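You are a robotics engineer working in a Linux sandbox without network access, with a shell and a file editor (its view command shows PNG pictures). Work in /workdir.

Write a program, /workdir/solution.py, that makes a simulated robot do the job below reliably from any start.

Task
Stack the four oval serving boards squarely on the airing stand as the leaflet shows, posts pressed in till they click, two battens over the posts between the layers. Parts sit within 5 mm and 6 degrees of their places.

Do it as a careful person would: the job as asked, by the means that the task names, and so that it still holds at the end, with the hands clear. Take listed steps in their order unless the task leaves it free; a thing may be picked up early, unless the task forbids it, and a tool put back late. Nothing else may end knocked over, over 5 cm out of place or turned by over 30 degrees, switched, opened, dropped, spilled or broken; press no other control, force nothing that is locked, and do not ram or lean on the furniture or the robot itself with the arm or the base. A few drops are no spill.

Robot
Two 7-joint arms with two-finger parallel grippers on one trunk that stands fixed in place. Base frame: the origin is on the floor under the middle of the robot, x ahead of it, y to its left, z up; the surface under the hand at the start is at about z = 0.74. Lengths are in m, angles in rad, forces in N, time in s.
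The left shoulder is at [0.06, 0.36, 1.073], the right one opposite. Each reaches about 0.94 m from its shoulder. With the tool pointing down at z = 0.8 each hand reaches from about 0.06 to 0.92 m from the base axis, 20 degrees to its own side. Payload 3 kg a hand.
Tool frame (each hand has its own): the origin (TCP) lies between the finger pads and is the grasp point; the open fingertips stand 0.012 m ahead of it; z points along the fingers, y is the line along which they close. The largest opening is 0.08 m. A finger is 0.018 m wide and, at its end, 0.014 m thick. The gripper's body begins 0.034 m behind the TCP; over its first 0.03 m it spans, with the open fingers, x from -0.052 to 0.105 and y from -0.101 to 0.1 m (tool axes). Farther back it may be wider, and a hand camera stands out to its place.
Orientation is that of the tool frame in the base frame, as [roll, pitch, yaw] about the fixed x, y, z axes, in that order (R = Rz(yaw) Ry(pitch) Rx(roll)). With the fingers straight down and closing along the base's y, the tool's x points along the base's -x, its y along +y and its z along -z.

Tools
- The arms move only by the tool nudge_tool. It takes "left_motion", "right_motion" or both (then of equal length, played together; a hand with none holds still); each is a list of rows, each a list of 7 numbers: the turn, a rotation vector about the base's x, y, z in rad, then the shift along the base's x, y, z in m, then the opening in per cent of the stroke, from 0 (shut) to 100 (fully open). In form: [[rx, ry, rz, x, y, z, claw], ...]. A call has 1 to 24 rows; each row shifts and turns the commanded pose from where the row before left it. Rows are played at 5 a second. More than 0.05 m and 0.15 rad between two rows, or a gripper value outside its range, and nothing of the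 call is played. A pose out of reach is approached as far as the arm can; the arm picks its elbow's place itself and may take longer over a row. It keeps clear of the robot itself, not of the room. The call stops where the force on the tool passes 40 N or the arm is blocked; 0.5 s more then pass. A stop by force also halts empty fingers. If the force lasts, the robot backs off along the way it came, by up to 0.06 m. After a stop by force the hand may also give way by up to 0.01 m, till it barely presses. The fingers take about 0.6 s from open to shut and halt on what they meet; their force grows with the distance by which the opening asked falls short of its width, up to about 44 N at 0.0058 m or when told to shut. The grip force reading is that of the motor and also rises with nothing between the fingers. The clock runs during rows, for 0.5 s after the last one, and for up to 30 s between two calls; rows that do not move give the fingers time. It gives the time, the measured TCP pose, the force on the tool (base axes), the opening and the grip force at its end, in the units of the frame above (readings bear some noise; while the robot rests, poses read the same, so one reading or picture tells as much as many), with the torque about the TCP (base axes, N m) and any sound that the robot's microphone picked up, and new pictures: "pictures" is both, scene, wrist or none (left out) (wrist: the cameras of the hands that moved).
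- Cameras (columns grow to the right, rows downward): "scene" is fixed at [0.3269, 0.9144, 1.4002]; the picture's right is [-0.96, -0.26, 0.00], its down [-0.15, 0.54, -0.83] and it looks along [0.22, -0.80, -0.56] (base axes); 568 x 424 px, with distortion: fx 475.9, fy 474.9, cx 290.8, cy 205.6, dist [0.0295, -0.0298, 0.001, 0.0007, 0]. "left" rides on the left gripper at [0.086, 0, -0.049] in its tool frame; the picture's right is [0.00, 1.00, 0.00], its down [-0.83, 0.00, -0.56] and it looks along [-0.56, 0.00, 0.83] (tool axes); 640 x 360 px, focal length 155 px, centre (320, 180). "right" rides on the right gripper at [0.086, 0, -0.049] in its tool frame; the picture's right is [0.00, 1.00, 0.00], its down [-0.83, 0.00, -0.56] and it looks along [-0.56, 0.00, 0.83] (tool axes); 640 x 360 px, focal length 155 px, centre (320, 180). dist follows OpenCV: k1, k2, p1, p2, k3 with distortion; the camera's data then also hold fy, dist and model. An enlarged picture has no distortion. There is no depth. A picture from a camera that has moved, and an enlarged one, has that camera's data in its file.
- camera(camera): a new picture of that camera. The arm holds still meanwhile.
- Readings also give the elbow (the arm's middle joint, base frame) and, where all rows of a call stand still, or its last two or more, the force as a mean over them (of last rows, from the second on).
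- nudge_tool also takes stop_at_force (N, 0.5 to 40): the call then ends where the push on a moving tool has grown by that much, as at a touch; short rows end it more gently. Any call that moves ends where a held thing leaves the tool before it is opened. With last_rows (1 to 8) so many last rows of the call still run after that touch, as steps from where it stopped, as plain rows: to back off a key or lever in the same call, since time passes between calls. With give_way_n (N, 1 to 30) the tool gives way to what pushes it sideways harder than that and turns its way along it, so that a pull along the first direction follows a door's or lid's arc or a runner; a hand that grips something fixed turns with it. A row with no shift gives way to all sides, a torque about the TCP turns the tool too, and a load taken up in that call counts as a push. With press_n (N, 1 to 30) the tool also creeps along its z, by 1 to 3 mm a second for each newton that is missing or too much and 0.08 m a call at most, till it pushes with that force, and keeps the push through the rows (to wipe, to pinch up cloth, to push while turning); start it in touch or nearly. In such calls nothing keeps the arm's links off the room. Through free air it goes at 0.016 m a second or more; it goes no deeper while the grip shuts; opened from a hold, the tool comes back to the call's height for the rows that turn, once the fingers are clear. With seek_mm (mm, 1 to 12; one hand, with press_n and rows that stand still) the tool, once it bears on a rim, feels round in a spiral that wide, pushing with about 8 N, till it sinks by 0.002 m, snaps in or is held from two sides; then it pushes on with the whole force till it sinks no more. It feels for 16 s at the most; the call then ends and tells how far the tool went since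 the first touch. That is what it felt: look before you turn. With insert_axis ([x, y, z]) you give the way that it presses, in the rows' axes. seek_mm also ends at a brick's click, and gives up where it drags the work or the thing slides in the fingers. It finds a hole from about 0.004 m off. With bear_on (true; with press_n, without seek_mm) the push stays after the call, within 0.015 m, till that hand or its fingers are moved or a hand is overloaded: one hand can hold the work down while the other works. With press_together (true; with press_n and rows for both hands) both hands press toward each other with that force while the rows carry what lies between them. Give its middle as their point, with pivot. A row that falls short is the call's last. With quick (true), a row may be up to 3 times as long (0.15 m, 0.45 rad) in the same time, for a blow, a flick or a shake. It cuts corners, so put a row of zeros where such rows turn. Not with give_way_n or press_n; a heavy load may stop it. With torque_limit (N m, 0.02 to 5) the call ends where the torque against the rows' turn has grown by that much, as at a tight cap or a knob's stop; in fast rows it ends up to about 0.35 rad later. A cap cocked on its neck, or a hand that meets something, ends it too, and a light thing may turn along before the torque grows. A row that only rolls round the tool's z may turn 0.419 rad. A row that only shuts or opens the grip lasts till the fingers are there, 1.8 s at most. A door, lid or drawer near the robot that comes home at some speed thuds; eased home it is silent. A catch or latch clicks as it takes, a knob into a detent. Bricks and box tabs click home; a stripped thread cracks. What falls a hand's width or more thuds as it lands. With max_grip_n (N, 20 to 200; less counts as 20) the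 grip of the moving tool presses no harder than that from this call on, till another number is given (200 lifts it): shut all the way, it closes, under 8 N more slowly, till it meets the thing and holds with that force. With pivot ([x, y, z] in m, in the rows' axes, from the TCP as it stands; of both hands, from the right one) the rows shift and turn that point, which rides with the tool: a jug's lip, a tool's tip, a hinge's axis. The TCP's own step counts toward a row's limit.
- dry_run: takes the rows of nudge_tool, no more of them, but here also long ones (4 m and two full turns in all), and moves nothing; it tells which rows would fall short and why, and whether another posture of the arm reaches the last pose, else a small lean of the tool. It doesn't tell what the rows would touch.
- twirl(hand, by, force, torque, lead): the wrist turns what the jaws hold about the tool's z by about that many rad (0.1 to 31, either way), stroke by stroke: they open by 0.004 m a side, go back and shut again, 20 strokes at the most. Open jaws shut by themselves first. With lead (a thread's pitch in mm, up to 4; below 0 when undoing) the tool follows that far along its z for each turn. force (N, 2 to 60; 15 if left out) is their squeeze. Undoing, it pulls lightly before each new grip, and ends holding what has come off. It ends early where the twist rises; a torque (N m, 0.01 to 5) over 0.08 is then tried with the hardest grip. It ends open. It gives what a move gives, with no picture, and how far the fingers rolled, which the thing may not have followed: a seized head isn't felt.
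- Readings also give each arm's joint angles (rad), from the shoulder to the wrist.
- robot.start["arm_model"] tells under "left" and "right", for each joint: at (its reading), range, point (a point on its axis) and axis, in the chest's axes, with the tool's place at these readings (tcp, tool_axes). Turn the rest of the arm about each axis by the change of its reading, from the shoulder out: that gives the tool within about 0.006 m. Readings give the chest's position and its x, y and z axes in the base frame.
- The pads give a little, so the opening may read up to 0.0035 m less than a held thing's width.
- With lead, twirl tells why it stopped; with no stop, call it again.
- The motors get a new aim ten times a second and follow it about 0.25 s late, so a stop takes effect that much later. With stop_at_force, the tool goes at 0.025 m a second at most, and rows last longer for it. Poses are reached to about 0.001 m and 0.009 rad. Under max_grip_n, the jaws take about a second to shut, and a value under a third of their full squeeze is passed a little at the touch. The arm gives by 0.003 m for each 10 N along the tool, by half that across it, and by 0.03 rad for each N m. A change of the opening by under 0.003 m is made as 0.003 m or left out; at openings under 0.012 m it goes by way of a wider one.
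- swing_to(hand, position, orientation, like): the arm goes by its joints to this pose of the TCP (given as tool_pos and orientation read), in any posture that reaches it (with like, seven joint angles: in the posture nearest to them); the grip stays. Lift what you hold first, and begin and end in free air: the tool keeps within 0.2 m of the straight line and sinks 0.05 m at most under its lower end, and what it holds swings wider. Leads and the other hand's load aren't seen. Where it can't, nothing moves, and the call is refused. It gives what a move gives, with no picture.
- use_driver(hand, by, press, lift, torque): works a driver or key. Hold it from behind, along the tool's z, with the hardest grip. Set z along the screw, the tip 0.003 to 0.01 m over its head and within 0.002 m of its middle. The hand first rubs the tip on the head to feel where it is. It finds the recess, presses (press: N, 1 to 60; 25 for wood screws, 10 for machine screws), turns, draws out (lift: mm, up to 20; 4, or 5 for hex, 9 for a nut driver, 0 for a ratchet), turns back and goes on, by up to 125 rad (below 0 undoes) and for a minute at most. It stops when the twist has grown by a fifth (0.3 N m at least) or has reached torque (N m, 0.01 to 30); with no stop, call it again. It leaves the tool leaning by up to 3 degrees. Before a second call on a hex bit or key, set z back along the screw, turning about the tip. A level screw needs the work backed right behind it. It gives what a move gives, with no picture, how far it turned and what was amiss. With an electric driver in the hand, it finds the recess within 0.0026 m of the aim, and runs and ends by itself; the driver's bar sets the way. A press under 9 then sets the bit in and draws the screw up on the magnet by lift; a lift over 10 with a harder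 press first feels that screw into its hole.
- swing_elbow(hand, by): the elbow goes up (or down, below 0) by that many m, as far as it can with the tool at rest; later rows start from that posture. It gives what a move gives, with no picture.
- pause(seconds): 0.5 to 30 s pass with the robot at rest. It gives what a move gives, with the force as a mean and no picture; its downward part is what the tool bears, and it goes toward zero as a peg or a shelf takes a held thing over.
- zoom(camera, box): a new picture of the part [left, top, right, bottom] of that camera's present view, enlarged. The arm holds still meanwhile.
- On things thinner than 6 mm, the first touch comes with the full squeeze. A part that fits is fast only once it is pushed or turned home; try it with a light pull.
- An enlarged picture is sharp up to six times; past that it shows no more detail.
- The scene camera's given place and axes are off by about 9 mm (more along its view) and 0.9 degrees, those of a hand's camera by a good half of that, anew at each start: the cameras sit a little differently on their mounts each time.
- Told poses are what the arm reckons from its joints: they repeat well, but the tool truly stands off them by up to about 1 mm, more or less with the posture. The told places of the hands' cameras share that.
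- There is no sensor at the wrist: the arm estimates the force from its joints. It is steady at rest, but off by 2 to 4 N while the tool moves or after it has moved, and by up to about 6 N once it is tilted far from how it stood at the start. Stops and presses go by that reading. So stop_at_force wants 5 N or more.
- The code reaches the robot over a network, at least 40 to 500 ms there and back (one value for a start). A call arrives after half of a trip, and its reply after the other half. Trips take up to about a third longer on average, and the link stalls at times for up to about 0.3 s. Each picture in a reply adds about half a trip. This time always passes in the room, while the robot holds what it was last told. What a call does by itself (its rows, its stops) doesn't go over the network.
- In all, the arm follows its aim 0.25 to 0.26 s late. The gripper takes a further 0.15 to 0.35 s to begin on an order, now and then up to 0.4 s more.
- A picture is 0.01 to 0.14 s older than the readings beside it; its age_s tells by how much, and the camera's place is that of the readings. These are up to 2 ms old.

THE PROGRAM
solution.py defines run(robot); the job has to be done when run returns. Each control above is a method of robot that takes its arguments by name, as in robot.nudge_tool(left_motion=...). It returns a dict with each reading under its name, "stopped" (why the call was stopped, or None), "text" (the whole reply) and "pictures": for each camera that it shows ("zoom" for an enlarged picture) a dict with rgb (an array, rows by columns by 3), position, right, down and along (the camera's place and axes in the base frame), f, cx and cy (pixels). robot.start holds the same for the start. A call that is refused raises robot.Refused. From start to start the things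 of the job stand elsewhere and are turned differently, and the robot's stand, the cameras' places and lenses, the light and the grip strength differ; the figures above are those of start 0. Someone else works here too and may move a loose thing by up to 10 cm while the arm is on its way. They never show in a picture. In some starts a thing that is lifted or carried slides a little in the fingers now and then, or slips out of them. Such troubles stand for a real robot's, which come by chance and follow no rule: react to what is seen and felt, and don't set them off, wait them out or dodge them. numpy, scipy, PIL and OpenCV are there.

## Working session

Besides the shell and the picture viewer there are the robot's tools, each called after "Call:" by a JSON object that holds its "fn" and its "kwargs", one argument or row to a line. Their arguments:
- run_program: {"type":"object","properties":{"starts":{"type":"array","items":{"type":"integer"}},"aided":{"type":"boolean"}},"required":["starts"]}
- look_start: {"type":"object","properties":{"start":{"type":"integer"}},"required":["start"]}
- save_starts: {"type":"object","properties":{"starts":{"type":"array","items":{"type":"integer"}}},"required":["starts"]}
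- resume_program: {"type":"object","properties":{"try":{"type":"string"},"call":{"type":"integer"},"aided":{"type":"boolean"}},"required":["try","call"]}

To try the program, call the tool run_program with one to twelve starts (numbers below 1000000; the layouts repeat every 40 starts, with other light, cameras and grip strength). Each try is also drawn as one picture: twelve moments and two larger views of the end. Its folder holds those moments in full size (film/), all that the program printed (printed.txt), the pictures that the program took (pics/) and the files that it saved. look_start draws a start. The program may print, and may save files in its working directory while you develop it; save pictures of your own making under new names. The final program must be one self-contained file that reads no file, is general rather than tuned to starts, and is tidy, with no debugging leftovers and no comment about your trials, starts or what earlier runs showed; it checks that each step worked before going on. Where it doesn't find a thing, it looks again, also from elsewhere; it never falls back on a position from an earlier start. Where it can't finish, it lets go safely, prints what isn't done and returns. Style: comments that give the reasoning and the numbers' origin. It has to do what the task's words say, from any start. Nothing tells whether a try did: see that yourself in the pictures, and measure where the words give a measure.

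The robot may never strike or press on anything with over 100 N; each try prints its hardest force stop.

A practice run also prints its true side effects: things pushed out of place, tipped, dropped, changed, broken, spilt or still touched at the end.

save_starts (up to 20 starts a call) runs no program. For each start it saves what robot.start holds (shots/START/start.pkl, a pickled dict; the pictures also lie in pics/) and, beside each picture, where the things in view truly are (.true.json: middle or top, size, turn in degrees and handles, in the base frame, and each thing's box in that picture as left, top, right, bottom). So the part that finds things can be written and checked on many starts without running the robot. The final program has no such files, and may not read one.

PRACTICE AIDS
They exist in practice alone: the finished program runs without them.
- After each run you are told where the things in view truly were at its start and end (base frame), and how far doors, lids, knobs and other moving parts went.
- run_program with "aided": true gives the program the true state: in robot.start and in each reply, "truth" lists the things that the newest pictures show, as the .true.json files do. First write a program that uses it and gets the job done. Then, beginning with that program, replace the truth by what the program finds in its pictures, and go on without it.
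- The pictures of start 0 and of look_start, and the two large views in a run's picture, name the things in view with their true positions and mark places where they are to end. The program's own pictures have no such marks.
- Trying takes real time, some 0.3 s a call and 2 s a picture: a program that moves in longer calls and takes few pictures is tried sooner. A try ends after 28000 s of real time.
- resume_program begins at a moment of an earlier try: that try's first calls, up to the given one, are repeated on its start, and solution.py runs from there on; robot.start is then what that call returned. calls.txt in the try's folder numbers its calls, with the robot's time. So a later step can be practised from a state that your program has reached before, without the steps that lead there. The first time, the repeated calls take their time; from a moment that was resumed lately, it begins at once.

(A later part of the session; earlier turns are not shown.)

View /tmp/a.png

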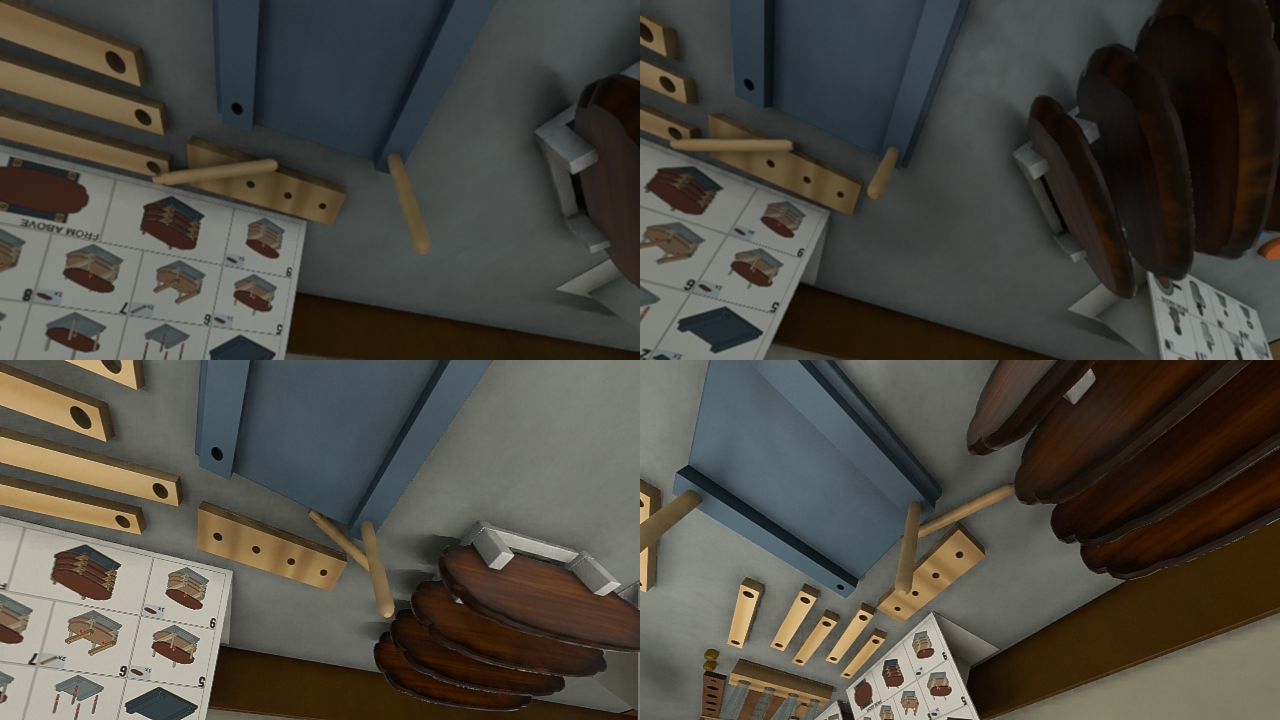

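```bash
cd /workdir && ls && wc -l dev/p[0-9]_*.py && cat dev/mk.sh && cat dev/lg.sh && cat dev/lay.sh
```

```text
__pycache__
dev
dev_ctx3
dev_ctx4
dev_ctx5
dev_ctx6
dev_ctx7
dev_ctx8
pics
runs
shots
solution.py
start0
  129 dev/p1_base.py
  214 dev/p2_arm.py
  152 dev/p3_eye.py
  164 dev/p4_fit.py
  306 dev/p5_find.py
  109 dev/p6_stack.py
  736 dev/p7_job.py
 1810 total
#!/bin/sh
# experiment build: library + debug hooks + one experiment
cd /workdir; cat dev/p[0-9]_*.py dev/dbg.py "$@" > solution.py; python3 -m py_compile solution.py
#!/bin/sh
# lg.sh 016_start1 before after [max] [pattern]: context round troubles
grep -B$2 -A$3 ${4:+-m$4} "TROUBLE.*$5" /workdir/runs/$1/log.txt | sed 's/<put_[a-z]*//; s/<take_[a-z]*//; s/move<travel/trav/; s/<add//' | if [ -z "$Q" ]; then sed 's/ q \[[^]]*\]//'; else cat; fi | cut -c1-${W:-200}
#!/bin/sh
# first measured offsets of each laid board, and number of pushes
for d in /workdir/runs/$1_start*; do echo -n "$(basename $d): "; awk '/STEP squaring/{f=1} f&&/see_top_board<square_board share/{if($4 ~ /^see_top/){s=$0; sub(/.* d /,"",s); sub(/ at .*/,"",s); gsub(/[][]/," ",s); split(s,a," "); printf "(%s %s %s°) ", a[1],a[2],a[6]; f=0}}' $d/log.txt; echo "pushes $(grep -c "feel<push<square_board 12" $d/log.txt) leant $(grep -c leant $d/log.txt)"; done
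```

```bash
cd /workdir && cat dev/p1_base.py dev/p2_arm.py
```

```text
"""Stack four serving boards on the airing stand: four posts, then boards with two battens between.

The left hand presses the posts in and lays the boards; either hand threads the battens. Things are
found in the hand cameras' pictures by fitting their known shapes, and looked at again just before
they are touched, since they may have been moved or may have slid in the fingers.
"""
from functools import cached_property, partial
from itertools import combinations, count, permutations, product

import cv2
import numpy as np
from numpy.lib.stride_tricks import sliding_window_view
from scipy.optimize import least_squares
from scipy.spatial.transform import Rotation

# ----------------------------------------------------------------------------
# Sizes of the kit in metres, measured in calibrated close-up pictures.
# Stand frame: origin on the table under its middle, x along the boards, y along the rails.
# ----------------------------------------------------------------------------
TABLE, TABLE_EDGE = 0.74, 0.3
RAIL_TOP = 0.042
HOLE_X, HOLE_Y = 0.085, 0.0865
CORNERS = np.array([[-1, -1], [1, -1], [-1, 1], [1, 1]]) * [HOLE_X, HOLE_Y]
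SOCKET_D, BATTEN_HOLE_D = 0.0108, 0.0158
POST_R, POST_LEN, PEG_LEN = 0.007, 0.159, 0.015
POST_TOP = TABLE + RAIL_TOP - PEG_LEN + POST_LEN        # the top of a post that has clicked home
BATTEN = np.array([0.208, 0.026, 0.020])
BOARD = np.array([0.320, 0.154, 0.018])
RACK_MIDDLE = TABLE + 0.092                             # the middle of a board on edge in the rack
RACK_PITCH = 0.058
LAYERS = 4
FALLEN = 40                                             # degrees; a post cannot lean further in the holder
UP = np.array([0.0, 0.0, 1.0])


def level(layer):
    """Height above the table of the underside of a layer's board (the lowest is layer 0)."""
    return RAIL_TOP + layer * (BOARD[2] + BATTEN[2])


class Trouble(Exception):
    """A step could not be done."""


class BadGrip(Trouble):
    """The part no longer lies in the fingers as it was taken; it has to be put back and taken anew."""


# ----------------------------------------------------------------------------
# Poses: 4 x 4 matrices. Angles given to these helpers are in degrees.
# ----------------------------------------------------------------------------
inv = np.linalg.inv
norm = np.linalg.norm


def shift(x=0.0, y=0.0, z=0.0):
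    T = np.eye(4)
    T[:3, 3] = x, y, z
    return T


def turn(axis, degrees):
    T = np.eye(4)
    T[:3, :3] = Rotation.from_euler(axis, degrees, degrees=True).as_matrix()
    return T


def flat(x, y, yaw, z=TABLE):
    """The pose of a thing that lies level."""
    return shift(x, y, z) @ turn("z", yaw)


def twist(v):
    """A pose from three shifts and a rotation vector."""
    T = shift(*v[:3])
    T[:3, :3] = Rotation.from_rotvec(v[3:6]).as_matrix()
    return T


def apply(T, points):
    return np.asarray(points, float) @ T[:3, :3].T + T[:3, 3]


def direction(v):
    return np.degrees(np.arctan2(v[1], v[0]))


def tilt(T):
    return np.degrees(np.arccos(np.clip(T[2, 2], -1, 1)))


def wrap(angle, period=360.0):
    return (angle + period / 2) % period - period / 2


def between(A, B):
    """Rotation vector and shift, in base axes, that lead from pose A to pose B."""
    return Rotation.from_matrix(B[:3, :3] @ A[:3, :3].T).as_rotvec(), B[:3, 3] - A[:3, 3]


def apart(A, B):
    return norm(B[:3, 3] - A[:3, 3])


def at_height(T, z):
    return shift(z=z - T[2, 3]) @ T


def swivel(T, degrees):
    """The pose, turned about the vertical through its origin."""
    return shift(*T[:3, 3]) @ turn("z", degrees) @ shift(*-T[:3, 3]) @ T


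def hand_down(point, heading=0.0, lean=0.0):
    """Fingers down. At heading 0 the camera is on the robot's side and the jaws close along y.
    A positive lean (about the closing line) lowers the camera and points the fingers away from it."""
    return shift(*point) @ turn("z", heading) @ np.diag([-1.0, 1, -1, 1]) @ turn("y", -lean)


def heading_of(T):
    return direction(T[:2, 1]) - 90


def box(x, y, z):
    return np.array([[a, b, c] for a in x for b in y for c in z], float)


def around(point, radius, below=0.0, above=0.0):
    return np.asarray(point) + box((-radius, radius), (-radius, radius), (-below, above))


# ----------------------------------------------------------------------------
# The arms
# ----------------------------------------------------------------------------
STROKE = 0.08
CRUISE = 0.99       # an empty hand, or one with a batten, passes 4 cm over the posts
HIGH = 1.09         # a post or a board hangs 0.14 m under the grasp point


class Arm:
    """One arm with its gripper. Rows are relative to the commanded pose, so that is tracked as aim."""

    def __init__(self, robot, side, readings):
        self.robot, self.side, self.readings = robot, side, readings
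        self.sign = 1 if side == "left" else -1
        self.shoulder = np.array([0.06, 0.36 * self.sign, 1.073])
        self.aim = self.pose
        self.gap = min(self.opening, STROKE)
        self.heard = ""

    @property
    def pose(self):
        T = shift(*self.readings[self.side + "_tool_pos"])
        T[:3, :3] = Rotation.from_euler("xyz", self.readings[self.side + "_orientation"]).as_matrix()
        return T

    @property
    def opening(self):
        return self.readings[self.side + "_opening"]

    @property
    def joints(self):
        return list(self.readings[self.side + "_joint angles"])

    def holds(self, width):
        """The pads give, so the opening may read up to 3.5 mm under a held thing's width."""
        return width - 0.004 < self.opening < width + 0.003

    # What the arm can reach

    def bearing(self, point):
        return direction(np.asarray(point)[:2] - self.shoulder[:2])

    def slack(self, T):
        """How far the arm is from being stretched. From the arm's model: the last joint lies 0.21 m
        behind the grasp point and 0.088 m beside the wrist, which gets 0.719 m from the shoulder."""
        way = T[:3, 3] - 0.21 * T[:3, 2] - self.shoulder
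        along = way @ T[:3, 2]
        return 0.719 - np.hypot(along, norm(way - along * T[:3, 2]) - 0.088)

    def wrist(self, T):
        """Points on the underside of the wrist, a ball of about 75 mm radius."""
        behind = T[:3, 3] - 0.21 * T[:3, 2]
        inward = np.cross(T[:3, 2], np.cross(self.shoulder - behind, T[:3, 2]))
        ball = np.vstack([ring(0.075 * np.sin(angle), -0.075 * np.cos(angle)) for angle in (0.3, 0.8, 1.3)])
        return ball + behind + 0.088 * inward / norm(inward)

    def outside(self, T, gap):
        return np.vstack([apply(T, hand_points(gap)), self.wrist(T)])

    def roll(self, T):
        """About the last joint's angle for a hand that points down; it runs from -209 to 119 degrees."""
        return wrap(self.sign * (heading_of(T) - self.bearing(T[:3, 3])) + 45) - 45

    def can_take(self, *poses):
        """Neither stretched nor folded up, which the arm is with its wrist 0.2 m from the shoulder."""
        return all(0.004 < self.slack(T) < 0.47 and -196 < self.roll(T) < 108 for T in poses)

    def within_reach(self, T):
        """The pose, drawn level toward the shoulder if it is too far."""
        inward = np.append(self.shoulder[:2] - T[:2, 3], 0)
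        for _ in range(60):
            if self.slack(T) < 0.004:
                T = shift(*0.004 * inward / norm(inward)) @ T
        return T

    # Moving

    def play(self, rows, **options):
        try:
            reply = self.robot.nudge_tool(**{self.side + "_motion": rows}, **options)
        except self.robot.Refused:
            raise Trouble(f"the {self.side} arm refuses a move") from None
        self.readings.update(reply)
        self.heard += " ".join(line for line in reply["text"].splitlines() if line.startswith("heard"))
        return reply

    def rows(self, goals, step, gaps=None):
        """Rows along straight lines through the goals; a row turns 3 rad for each metre it may go."""
        rows, last, gap = [], self.aim, self.gap
        for k, goal in enumerate(goals):
            spin, way = between(last, goal)
            parts = int(max(1, np.ceil(max(norm(way), norm(spin) / 3) / step)))
            new_gap = gap if gaps is None else gaps[k]
            for width in np.linspace(gap, new_gap, parts + 1)[1:]:
                rows.append([float(v) for v in (*spin / parts, *way / parts, np.clip(100 * width / STROKE, 0, 100))])
            last, gap = goal, new_gap
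        return rows

    def run(self, goals, step, gaps=None, **options):
        """Go through the goals; tells whether the arm got to the end."""
        rows = self.rows(goals, step, gaps)
        for first in range(0, len(rows), 24):
            part = rows[first:first + 24]
            reply = self.play(part, **options)
            self.gap = part[-1][6] * STROKE / 100
            if reply["stopped"] or "out of reach" in reply["text"]:
                self.aim = self.pose
                return False
        self.aim = goals[-1]
        return True

    def move(self, *goals, step=0.04, gaps=None):
        """A move through free air, where the force reads under 10 N even with a board in the hand. The
        arm settles within 3 mm of its aim; more means that a stop has reset the aim, and is made up."""
        for _ in range(3):
            if not self.run(goals, step, gaps) or norm(self.readings[self.side + "_ft_force"]) > 14:
                raise Trouble(f"the {self.side} arm was stopped on its way")
            spin, way = between(self.pose, self.aim)
            if norm(way) < 0.0035 and norm(spin) < 0.02:
                return
            goals, gaps, self.aim = goals[-1:], None, self.pose

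    def feel(self, goal, force=7, step=0.002):
        """Move slowly till something is in the way; returns the distance left. The force reading
        wanders by 2 to 4 N in motion, so a stop counts only when a fresh start gains nothing."""
        left = apart(self.pose, goal)
        while not self.run([goal], step, stop_at_force=force):
            before, left = left, apart(self.pose, goal)
            if left < 0.002 or before - left < 0.002:
                return left
        return 0.0

    def trim(self, local, target):
        """Bring a point of the tool frame over a target. The joints move in steps of about 1 mm at
        the tool, so the corrections are damped and half a millimetre has to do."""
        for gain in (1.0, 0.7, 0.5, 0.4):
            miss = target - apply(self.pose, local)
            if norm(miss[:2]) < 0.0005 and abs(miss[2]) < 0.0012:
                return
            self.move(shift(*gain * miss) @ self.aim)

    def grip(self, gap):
        self.gap = gap
        self.play([[0.0] * 6 + [100 * gap / STROKE]] * 2)

    def route(self, goal, height):
        """Waypoints up to a height and across to over the goal, the hand turning the way its joint allows."""
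        first, last = (self.within_reach(at_height(T, max(height, T[2, 3]))) for T in (self.aim, goal))
        by = self.sign * (self.roll(last) - self.roll(first)) + self.bearing(last[:3, 3]) - self.bearing(first[:3, 3])
        rest = Rotation.from_matrix((inv(swivel(first, by)) @ last)[:3, :3]).as_rotvec()
        way = last[:3, 3] - first[:3, 3]
        parts = np.linspace(0, 1, 2 + int(abs(by) / 30))      # the wrist strays 2 mm at most between them
        return [self.within_reach(shift(*t * way) @ swivel(first, t * by) @ twist([0, 0, 0, *t * rest])) for t in parts]

    def travel(self, goal, height=CRUISE, gap=None, step=0.045):
        if abs(self.joints[2]) > 1.5:       # the shoulder's joints wind up against each other over many moves
            self.park()
        way = self.route(goal, height) + [goal]
        self.move(*way, step=step, gaps=None if gap is None else [self.gap] + [gap] * (len(way) - 1))

    def rise(self, height):
        self.move(self.within_reach(at_height(self.aim, max(height, self.aim[2, 3]))))

    def swing(self, goal, posture):
        """Go by the joints, to the posture nearest the given one; tells whether the arm found a way."""
        try:
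            reply = self.robot.swing_to(hand=self.side, position=goal[:3, 3].tolist(), like=posture,
                                        orientation=Rotation.from_matrix(goal[:3, :3]).as_euler("xyz").tolist())
        except self.robot.Refused:
            return False
        self.readings.update(reply)
        self.aim = self.pose if reply["stopped"] else goal
        if reply["stopped"]:
            raise Trouble(f"the {self.side} arm was stopped in a swing")
        return True

    def park(self):
        """Near its own shoulder, clear of all that the other arm does. This also brings the elbow
        back up, which wanders inward over many straight moves."""
        goal = hand_down([0.38, 0.54 * self.sign, 1.12])
        if apart(self.aim, goal) > 0.01:
            if self.aim[2, 3] < CRUISE - 0.005:
                self.move(at_height(self.aim, CRUISE))
            self.run([self.within_reach(at_height(self.aim, max(HIGH, self.aim[2, 3])))], 0.04)     # as far as it gets
            if not self.swing(goal, [-0.3, -0.7, 0, 2.6, 0, 1.3, -0.3]):
                self.move(*self.route(goal, HIGH))


def hand_points(gap):
    """Points on the outside of the hand, in the tool frame, as far as it comes near things."""
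    fingers = [box((-0.009, 0, 0.009), s * (gap / 2 + np.array(y)), z) for s in (-1, 1)
               for y, z in (((0, 0.014), (0.012, -0.011)), ((0.026,), (-0.025,)))]
    body = box((-0.03, 0, 0.029), np.linspace(-0.1, 0.1, 21), (-0.034, -0.06, -0.09))
    lump = box((-0.04, -0.052), (-0.0175, 0, 0.0175), (-0.046, -0.086))
    stalk = [box((x,), (-0.008, 0, 0.008), (z,)) for x, z in np.linspace((0.03, -0.09), (0.094, -0.048), 17)]
    camera = [box((x,), (-0.016, 0, 0.016), (z,)) for x, z in ((0.094, -0.048), (0.103, -0.06), (0.112, -0.073))]
    wrist = [ring(r, z) for r, z in ((0.045, -0.107), (0.048, -0.15), (0.065, -0.2), (0.065, -0.26))]
    return np.vstack([*fingers, body, lump, *stalk, *camera, *wrist])


def ring(radius, z):
    angles = np.linspace(0, 2 * np.pi, 24, endpoint=False)
    return np.column_stack([radius * np.cos(angles), radius * np.sin(angles), np.full(24, z)])


def clearance(points, obstacles):
    """The least distance from points to obstacles: (level pose, half length, half width, top)."""
    least = 1.0
    for pose, half_x, half_y, top in obstacles:
        beyond = np.column_stack([np.abs(apply(inv(pose), points)[:, :2]) - [half_x, half_y], points[:, 2] - top])
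        least = min(least, (norm(np.maximum(beyond, 0), axis=1) + np.minimum(beyond.max(1), 0)).min())
    return least
```

```bash
cd /workdir && cat dev/p3_eye.py dev/p4_fit.py
```

```text
# ----------------------------------------------------------------------------
# The hand cameras
# ----------------------------------------------------------------------------
def camera_pose(picture):
    T = shift(*picture["position"])
    T[:3, :3] = Rotation.from_matrix(np.column_stack([picture[k] for k in ("right", "down", "along")])).as_matrix()
    return T


class View:
    """A picture with its pinhole camera; pixel k has its middle at coordinate k."""

    def __init__(self, picture, eye):
        self.rgb = np.asarray(picture["rgb"])
        self.f, self.size = picture["f"], np.array(self.rgb.shape[1::-1])
        self.centre = np.array([picture["cx"], picture["cy"]]) - 0.5
        self.told = camera_pose(picture)
        self.pose = self.told @ twist(eye.mount_error)
        self.tool = self.told @ inv(eye.mount)
        self.fingers = placed(self.tool, finger_shape(eye.arm.opening))
        self.grey = eye.grey

    def project(self, points):
        local = (np.asarray(points, float) - self.pose[:3, 3]) @ self.pose[:3, :3]
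        return self.centre + self.f * local[..., :2] / np.maximum(local[..., 2:], 1e-3)

    def depth(self, points):
        return (points - self.pose[:3, 3]) @ self.pose[:3, 2]

    def shows(self, points):
        pixels = self.project(points)
        return np.all((pixels > 5) & (pixels < self.size - 6), axis=-1)

    def sample(self, image, points, outside=0):
        """Values of an image at points in space (a 2-D array of them)."""
        return cv2.remap(image, self.project(points).astype(np.float32), None, cv2.INTER_LINEAR, borderValue=outside)

    @cached_property
    def balanced(self):
        """The picture in units of the table's grey, which takes out brightness and colour cast."""
        return cv2.GaussianBlur(self.rgb.astype(np.float32), (0, 0), 0.7) / self.grey

    @cached_property
    def tones(self):
        """For each colour of the kit an image that is higher on it than on what lies round it."""
        r, g, b = cv2.split(self.balanced)
        redder = np.maximum(0.68 * r - g, 0)        # than pale wood, as the boards are
        pale = r + 0.5 * g - 1.5 * b - 4 * redder
        return {"pale": pale, "blue": 2.5 * (b - r), "dark": 0.6 * r - g - 0.6 * b,
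                "peg": np.maximum(pale, 0)}         # blind to the edge between a black socket and its blue rail


def level_grid(frame, half_x, half_y, cell):
    """Points on the xy plane of a frame, rows along its y and columns along its x."""
    x, y = np.meshgrid(np.arange(-half_x, half_x + cell / 2, cell), np.arange(-half_y, half_y + cell / 2, cell))
    return apply(frame, np.stack([x, y, 0 * x], -1))


class Eye:
    """The camera of one hand, with what has been learnt about its mount and its colours."""

    def __init__(self, arm, picture):
        self.arm = arm
        self.mount = inv(arm.pose) @ camera_pose(picture)
        self.mount_error = np.zeros(6)
        self.grey = np.ones(3, np.float32)
        self.f, self.centre = picture["f"], np.array([picture["cx"], picture["cy"]])
        self.size = np.array(np.shape(picture["rgb"])[1::-1])

    def look(self, points=None):
        """A picture; enlarged on the given points, if any."""
        robot, side = self.arm.robot, self.arm.side
        if points is not None:
            local = apply(inv(self.arm.pose @ self.mount @ twist(self.mount_error)), np.reshape(points, (-1, 3)))
            pixels = np.clip(self.centre + self.f * local[:, :2] / np.maximum(local[:, 2:], 0.01), 0, self.size)
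            low, high = pixels.min(0), pixels.max(0)
            part = max(((high - low) / self.size).max(), 1 / 6)      # six times is the sharpest
            if part < 0.9:
                corner = np.clip((low + high - part * self.size) / 2, 0, (1 - part) * self.size)
                area = [float(v) for v in (*corner, *(corner + part * self.size - 1e-6))]
                return View(robot.zoom(camera=side, box=area)["pictures"]["zoom"], self)
        return View(robot.camera(camera=side)["pictures"][side], self)

    def aimed(self, target, heading, lean, distance):
        """The hand's pose that has the target 15 degrees above the picture's middle, clear of the
        fingers. The camera looks 34 degrees off the fingers, so a lean of -19 looks straight down."""
        T = hand_down([0, 0, 0], heading, lean)
        camera = T @ self.mount @ turn("x", 15)
        return shift(*(target - camera[:3, 3] - distance * camera[:3, 2])) @ T

    def go_over(self, target, height):
        """Bring the camera over a target, looking straight down, with whatever heading reaches best."""
        poses = [self.aimed(target, self.arm.bearing(target) + self.arm.sign * by, -19, height) for by in (70, 0, -70, -150)]
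        self.arm.travel(self.arm.within_reach(next((T for T in poses if self.arm.can_take(T)), poses[-1])))

    def look_round(self, target, headings, lean):
        """Pictures of all within 0.17 m of a target, from several sides."""
        views = []
        for heading in headings:
            self.arm.travel(self.arm.within_reach(self.aimed(target, heading, lean, 0.34)))
            views.append(self.look(around(target, 0.17, 0.07, 0.1)))
        return views

    def learn_grey(self, view):
        """The table's colour is the median of the near-neutral colours on the work area."""
        area = level_grid(flat(0.56, view.pose[1, 3], 0), 0.24, 0.4, 0.005)
        values = view.sample(view.rgb.astype(np.float32), area).reshape(-1, 3)
        values = values[(values.min(1) > 20) & (values.max(1) < 1.4 * values.min(1))]
        if len(values):
            self.grey = view.grey = np.median(values, 0).astype(np.float32)

    def calibrate(self, things, holes, kind):
        """Learn how the camera sits on its mount (it is off by about 5 mm and 0.5 degrees). Seen from all
        sides, the holes of some things have to come out at the same places and as far apart as they are."""
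        target = np.mean([apply(pose, holes) for pose in things[:4]], (0, 1))
        sightings = []
        for by, lean in ((80, 0), (80, 30), (0, 30), (0, 5), (-80, 0), (-80, 30)):
            pose = self.aimed(target, self.arm.bearing(target) + self.arm.sign * by, lean, 0.28 + lean / 500)
            if self.arm.can_take(pose):
                self.arm.travel(pose)
                view = self.look(around(target, 0.11))
                seen = np.reshape(round_holes(view, *kind), (-1, 3))
                sightings.append((view.told, apply(inv(view.pose), seen)))
        error, agreeing = fit_mount(sightings, things, holes, self.mount_error)
        if agreeing < 14:
            raise Trouble(f"the {self.arm.side} camera sees too few holes to be calibrated on")
        self.mount_error = error


def fit_mount(sightings, things, holes, start):
    """The mount error that fits the sightings (told camera pose, rays to holes), and how many rays agree
    with it. The things' places are fitted too, and the arm's error of about 0.7 mm in each view."""
    height = apply(things[0], holes)[0, 2]
    spread = np.r_[[0.006] * 3, [0.007] * 3, [0.02, 0.02, 0.1] * len(things), [0.0007] * 3 * len(sightings)]

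    def misses(p):
        moves, slips = np.split(p[6:].reshape(-1, 3), [len(things)])
        model = np.vstack([apply(pose @ twist([x, y, 0, 0, 0, yaw]), holes) for pose, (x, y, yaw) in zip(things, moves)])
        seen = [np.zeros((0, 3))]
        for (told, rays), slip in zip(sightings, slips):
            camera = shift(*slip) @ told @ twist(p[:6])
            way = rays @ camera[:3, :3].T
            seen.append(camera[:3, 3] + way * (height - camera[2, 3]) / way[:, 2:])
        return (np.vstack(seen)[:, None] - model)[..., :2]

    p = np.r_[start, np.zeros(len(spread) - 6)]
    for near, tolerance in ((0.022, 0.001), (0.004, 0.0003)):
        pairs = norm(misses(p), axis=2) < near
        p = least_squares(lambda q: np.r_[misses(q)[pairs].ravel() / tolerance, q / spread], p, loss="soft_l1", x_scale=1e-3).x
    return p[:6], np.sum(norm(misses(p), axis=2) < 0.0007)


# ----------------------------------------------------------------------------
# Shapes, as lists of (convex point set, colour), and fitting their outlines to pictures
# ----------------------------------------------------------------------------
def placed(T, shape):
    return [(apply(T, points), colour) for points, colour in shape]


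def hiders(shape):
    return [(points, None) for points, _ in shape]


def parts_above(shape, z):
    return [(points, colour) for points, colour in shape if points[:, 2].max() > z]


def board_shape():
    """Origin in its middle, z toward the large face. Three lobes each way; the underside is undercut."""
    lobes = [[(0, 77), (35, 76.4), (70, 74), (100, 68.8), (112, 61.4)],
             [(112, 61.4), (122, 60.2), (136.4, 53.4), (143.6, 42.4), (146.4, 30)],
             [(146.4, 30), (154, 25.6), (159, 14), (160, 0)]]
    profile = [(2, 9), (0, 7), (0, 2.5), (4, -4), (11, -9)]     # inset and height, mm
    return [(np.array([[sx * x * (1 - inset / 160), sy * y * (1 - inset / 77), z] for x, y in lobe
                       for inset, z in profile for sx in (-1, 1) for sy in (-1, 1)]) / 1000, "dark")
            for lobe in lobes]


def post_shape(start):
    """The part of a post from this far above the end of its peg, where its origin is."""
    return [(np.vstack([ring(POST_R, start), ring(POST_R, POST_LEN - 0.01), ring(0.0035, POST_LEN)]), "pale")]


POST_SHAPE = [(np.vstack([ring(0.005, 0), ring(0.005, PEG_LEN)]), "peg"), (post_shape(PEG_LEN)[0][0], "peg")]
BOARD_SHAPE = board_shape()
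BATTEN_SHAPE = [(box(*np.outer(BATTEN, (-0.5, 0.5))), "pale")]
STAND_SHAPE = [(box((-0.11, 0.11), (-0.105, 0.105), (0, 0.02)), "blue"),
               (box((-0.1, -0.07), (-0.105, 0.105), (0.02, RAIL_TOP)), "blue"),
               (box((0.07, 0.1), (-0.105, 0.105), (0.02, RAIL_TOP)), "blue")]


def finger_shape(opening):
    """The fingers and the palm in the tool frame, as things that hide others."""
    shape = [(box((-0.03, 0.028), (-0.1, 0.1), (-0.036, -0.04)), None)]
    for s in (-1, 1):
        a = s * opening / 2
        shape.append((box((-0.011, 0.011), (a - s * 0.002, a + s * 0.016), (-0.011, 0.013)), None))
        shape.append((np.vstack([box((-0.012, 0.012), (a + s * 0.005, a + s * 0.017), (-0.008,)),
                                 box((-0.013, 0.013), (a + s * 0.008, a + s * 0.028), (-0.024, -0.036))]), None))
    return shape


def outline(view, shape, spacing=5.0):
    """Points on the visible outline of a shape (later parts lie in front), their outward
    directions in the picture, and their colours. Parts of colour None only hide others."""
    labels = np.full(view.rgb.shape[:2], -1, np.int32)
    points, normals, owners = [np.zeros((0, 3))], [np.zeros((0, 2))], [np.zeros(0, int)]
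    for index, (corners, colour) in enumerate(shape):
        corners = corners[view.depth(corners) > 0.008]
        if len(corners) < 4:
            continue
        pixels, depth = view.project(corners), view.depth(corners)
        hull = cv2.convexHull(pixels.astype(np.float32), returnPoints=False)[:, 0]
        cv2.fillConvexPoly(labels, np.round(pixels[hull] * 8).astype(np.int32), index, shift=3)
        if colour is None:
            continue
        a, b = hull, np.roll(hull, -1)
        sides = pixels[b] - pixels[a]
        ends = np.cumsum(norm(sides, axis=1))
        along = np.arange(spacing / 2, ends[-1], spacing)
        k = np.searchsorted(ends, along)
        length = norm(sides[k], axis=1)
        part = 1 - (ends[k] - along) / length
        part = part * depth[a[k]] / (part * depth[a[k]] + (1 - part) * depth[b[k]])     # undo the perspective
        points.append(corners[a[k]] + part[:, None] * (corners[b[k]] - corners[a[k]]))
        normals.append(sides[k][:, ::-1] * [1, -1] / length[:, None])
        owners.append(np.full(len(k), index))
    points, normals, owners = np.vstack(points), np.vstack(normals), np.concatenate(owners)
    inside = view.shows(points)
    points, normals, owners, pixels = points[inside], normals[inside], owners[inside], view.project(points[inside])
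    colours = np.array([str(colour) for _, colour in shape] + [""])
    inner, outer = (labels[tuple(np.round(pixels + d * normals).astype(int).T[::-1])] for d in (-2, 2.5))
    seen = (colours[inner] == colours[owners]) & (colours[outer] != colours[owners]) & (outer < owners)
    return points[seen], normals[seen], colours[owners[seen]]


def tone_falls(view, pixels, across, colours):
    """How far the tone of each row's colour falls from pixels - across to pixels + across."""
    fall = np.zeros(pixels.shape[:2], np.float32)
    for colour in set(colours):
        mine = colours == colour
        inner, outer = (cv2.remap(view.tones[colour], (pixels[mine] + s * across[mine, None]).astype(np.float32), None,
                                  cv2.INTER_LINEAR, borderMode=cv2.BORDER_REPLICATE) for s in (-1, 1))
        fall[mine] = inner - outer
    return fall


def edges_near(view, points, normals, colours, reach):
    """For each outline point: the offset in pixels of the best edge within reach (m), and its strength."""
    span = np.maximum(2.0, reach * view.f / view.depth(points))[:, None]
    steps = np.linspace(-1, 1, 41)
    offsets = span * steps
    pixels = view.project(points)[:, None] + offsets[..., None] * normals[:, None]
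    fall = tone_falls(view, pixels, np.maximum(1.0, span / 20) * normals, colours)
    best = (np.minimum(fall, 0.25) * (1 - 0.4 * steps ** 2) + 0.1 * fall).argmax(1)
    near = np.abs(offsets - offsets[np.arange(len(best)), best, None]) <= np.maximum(2.0, span / 10)
    peak = (fall * near).max(1)
    weight = (np.maximum(fall - 0.7 * peak[:, None], 0) + 1e-12) * near
    return (weight * offsets).sum(1) / weight.sum(1), peak


def fit_shape(views, shape, guess, spread, reaches, in_front=()):
    """Fit a shape's outline to the edges in the views, searched within each of the reaches (m) in
    turn. spread tells how far its pose may be off the guess: three shifts (m) and three turns (rad)
    in its own axes. Returns the pose and the share of the outline that lies on an edge."""
    spread = np.array(spread, float)
    free = np.diag(spread)[spread > 0]
    p, share = np.zeros(len(free)), 0.0
    for reach in reaches:
        T, matches, total = guess @ twist(p @ free), [], 0
        for view in views:
            points, normals, colours = outline(view, placed(T, shape) + hiders(in_front) + view.fingers)
            if len(points) == 0:
                continue
            offsets, strength = edges_near(view, points, normals, colours, reach)
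            total += len(points)
            points, normals, offsets = (values[strength > 0.05] for values in (points, normals, offsets))
            matches.append((view, apply(inv(T), points), normals * view.depth(points)[:, None] / view.f,
                            view.project(points) + offsets[:, None] * normals))
        if sum(len(match[1]) for match in matches) < 10:
            return guess, 0.0

        def misses(q):
            pose = guess @ twist(q @ free)
            return np.concatenate([np.sum((view.project(apply(pose, local)) - seen) * across, 1)
                                   for view, local, across, seen in matches])

        # Reweighted least squares: edges that belong to other things lose their say. Neighbouring
        # points err alike, so the whole outline counts as 30 measurements.
        tolerance = reach / 4
        for _ in range(4):
            miss = misses(p)
            weight = 1 / (1 + (miss / tolerance) ** 2) / tolerance ** 2 * 30 / len(miss)
            J = np.column_stack([(misses(p + 1e-3 * d) - miss) / 1e-3 for d in np.eye(len(p))])
            p = p - np.linalg.solve(J.T @ (weight[:, None] * J) + np.eye(len(p)), J.T @ (weight * miss) + p)
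        share = np.sum(np.abs(misses(p)) < max(2 * tolerance, 0.0006)) / total
    return guess @ twist(p @ free), share


def search_shape(view, shape, guess):
    """The level pose within 12 cm and 40 degrees of the guess where the outline shows best."""
    points, normals, colours = outline(view, placed(guess, shape) + view.fingers, spacing=12.0)
    if len(points) == 0:
        return guess
    local, across = apply(inv(guess), points), normals * 0.004 * view.f / view.depth(points)[:, None]
    shifts = level_grid(np.eye(4), 0.12, 0.12, 0.004).reshape(-1, 3)
    best, most = guess, 0.0
    for yaw in np.arange(-40, 41, 2.5):
        T = guess @ turn("z", yaw)
        falls = tone_falls(view, view.project(apply(T, local)[:, None] + shifts), across, colours)
        scores = np.clip(falls, -0.2, 0.2).mean(0)
        if scores.max() > most:
            best, most = shift(*shifts[scores.argmax()]) @ T, scores.max()
    return best
```

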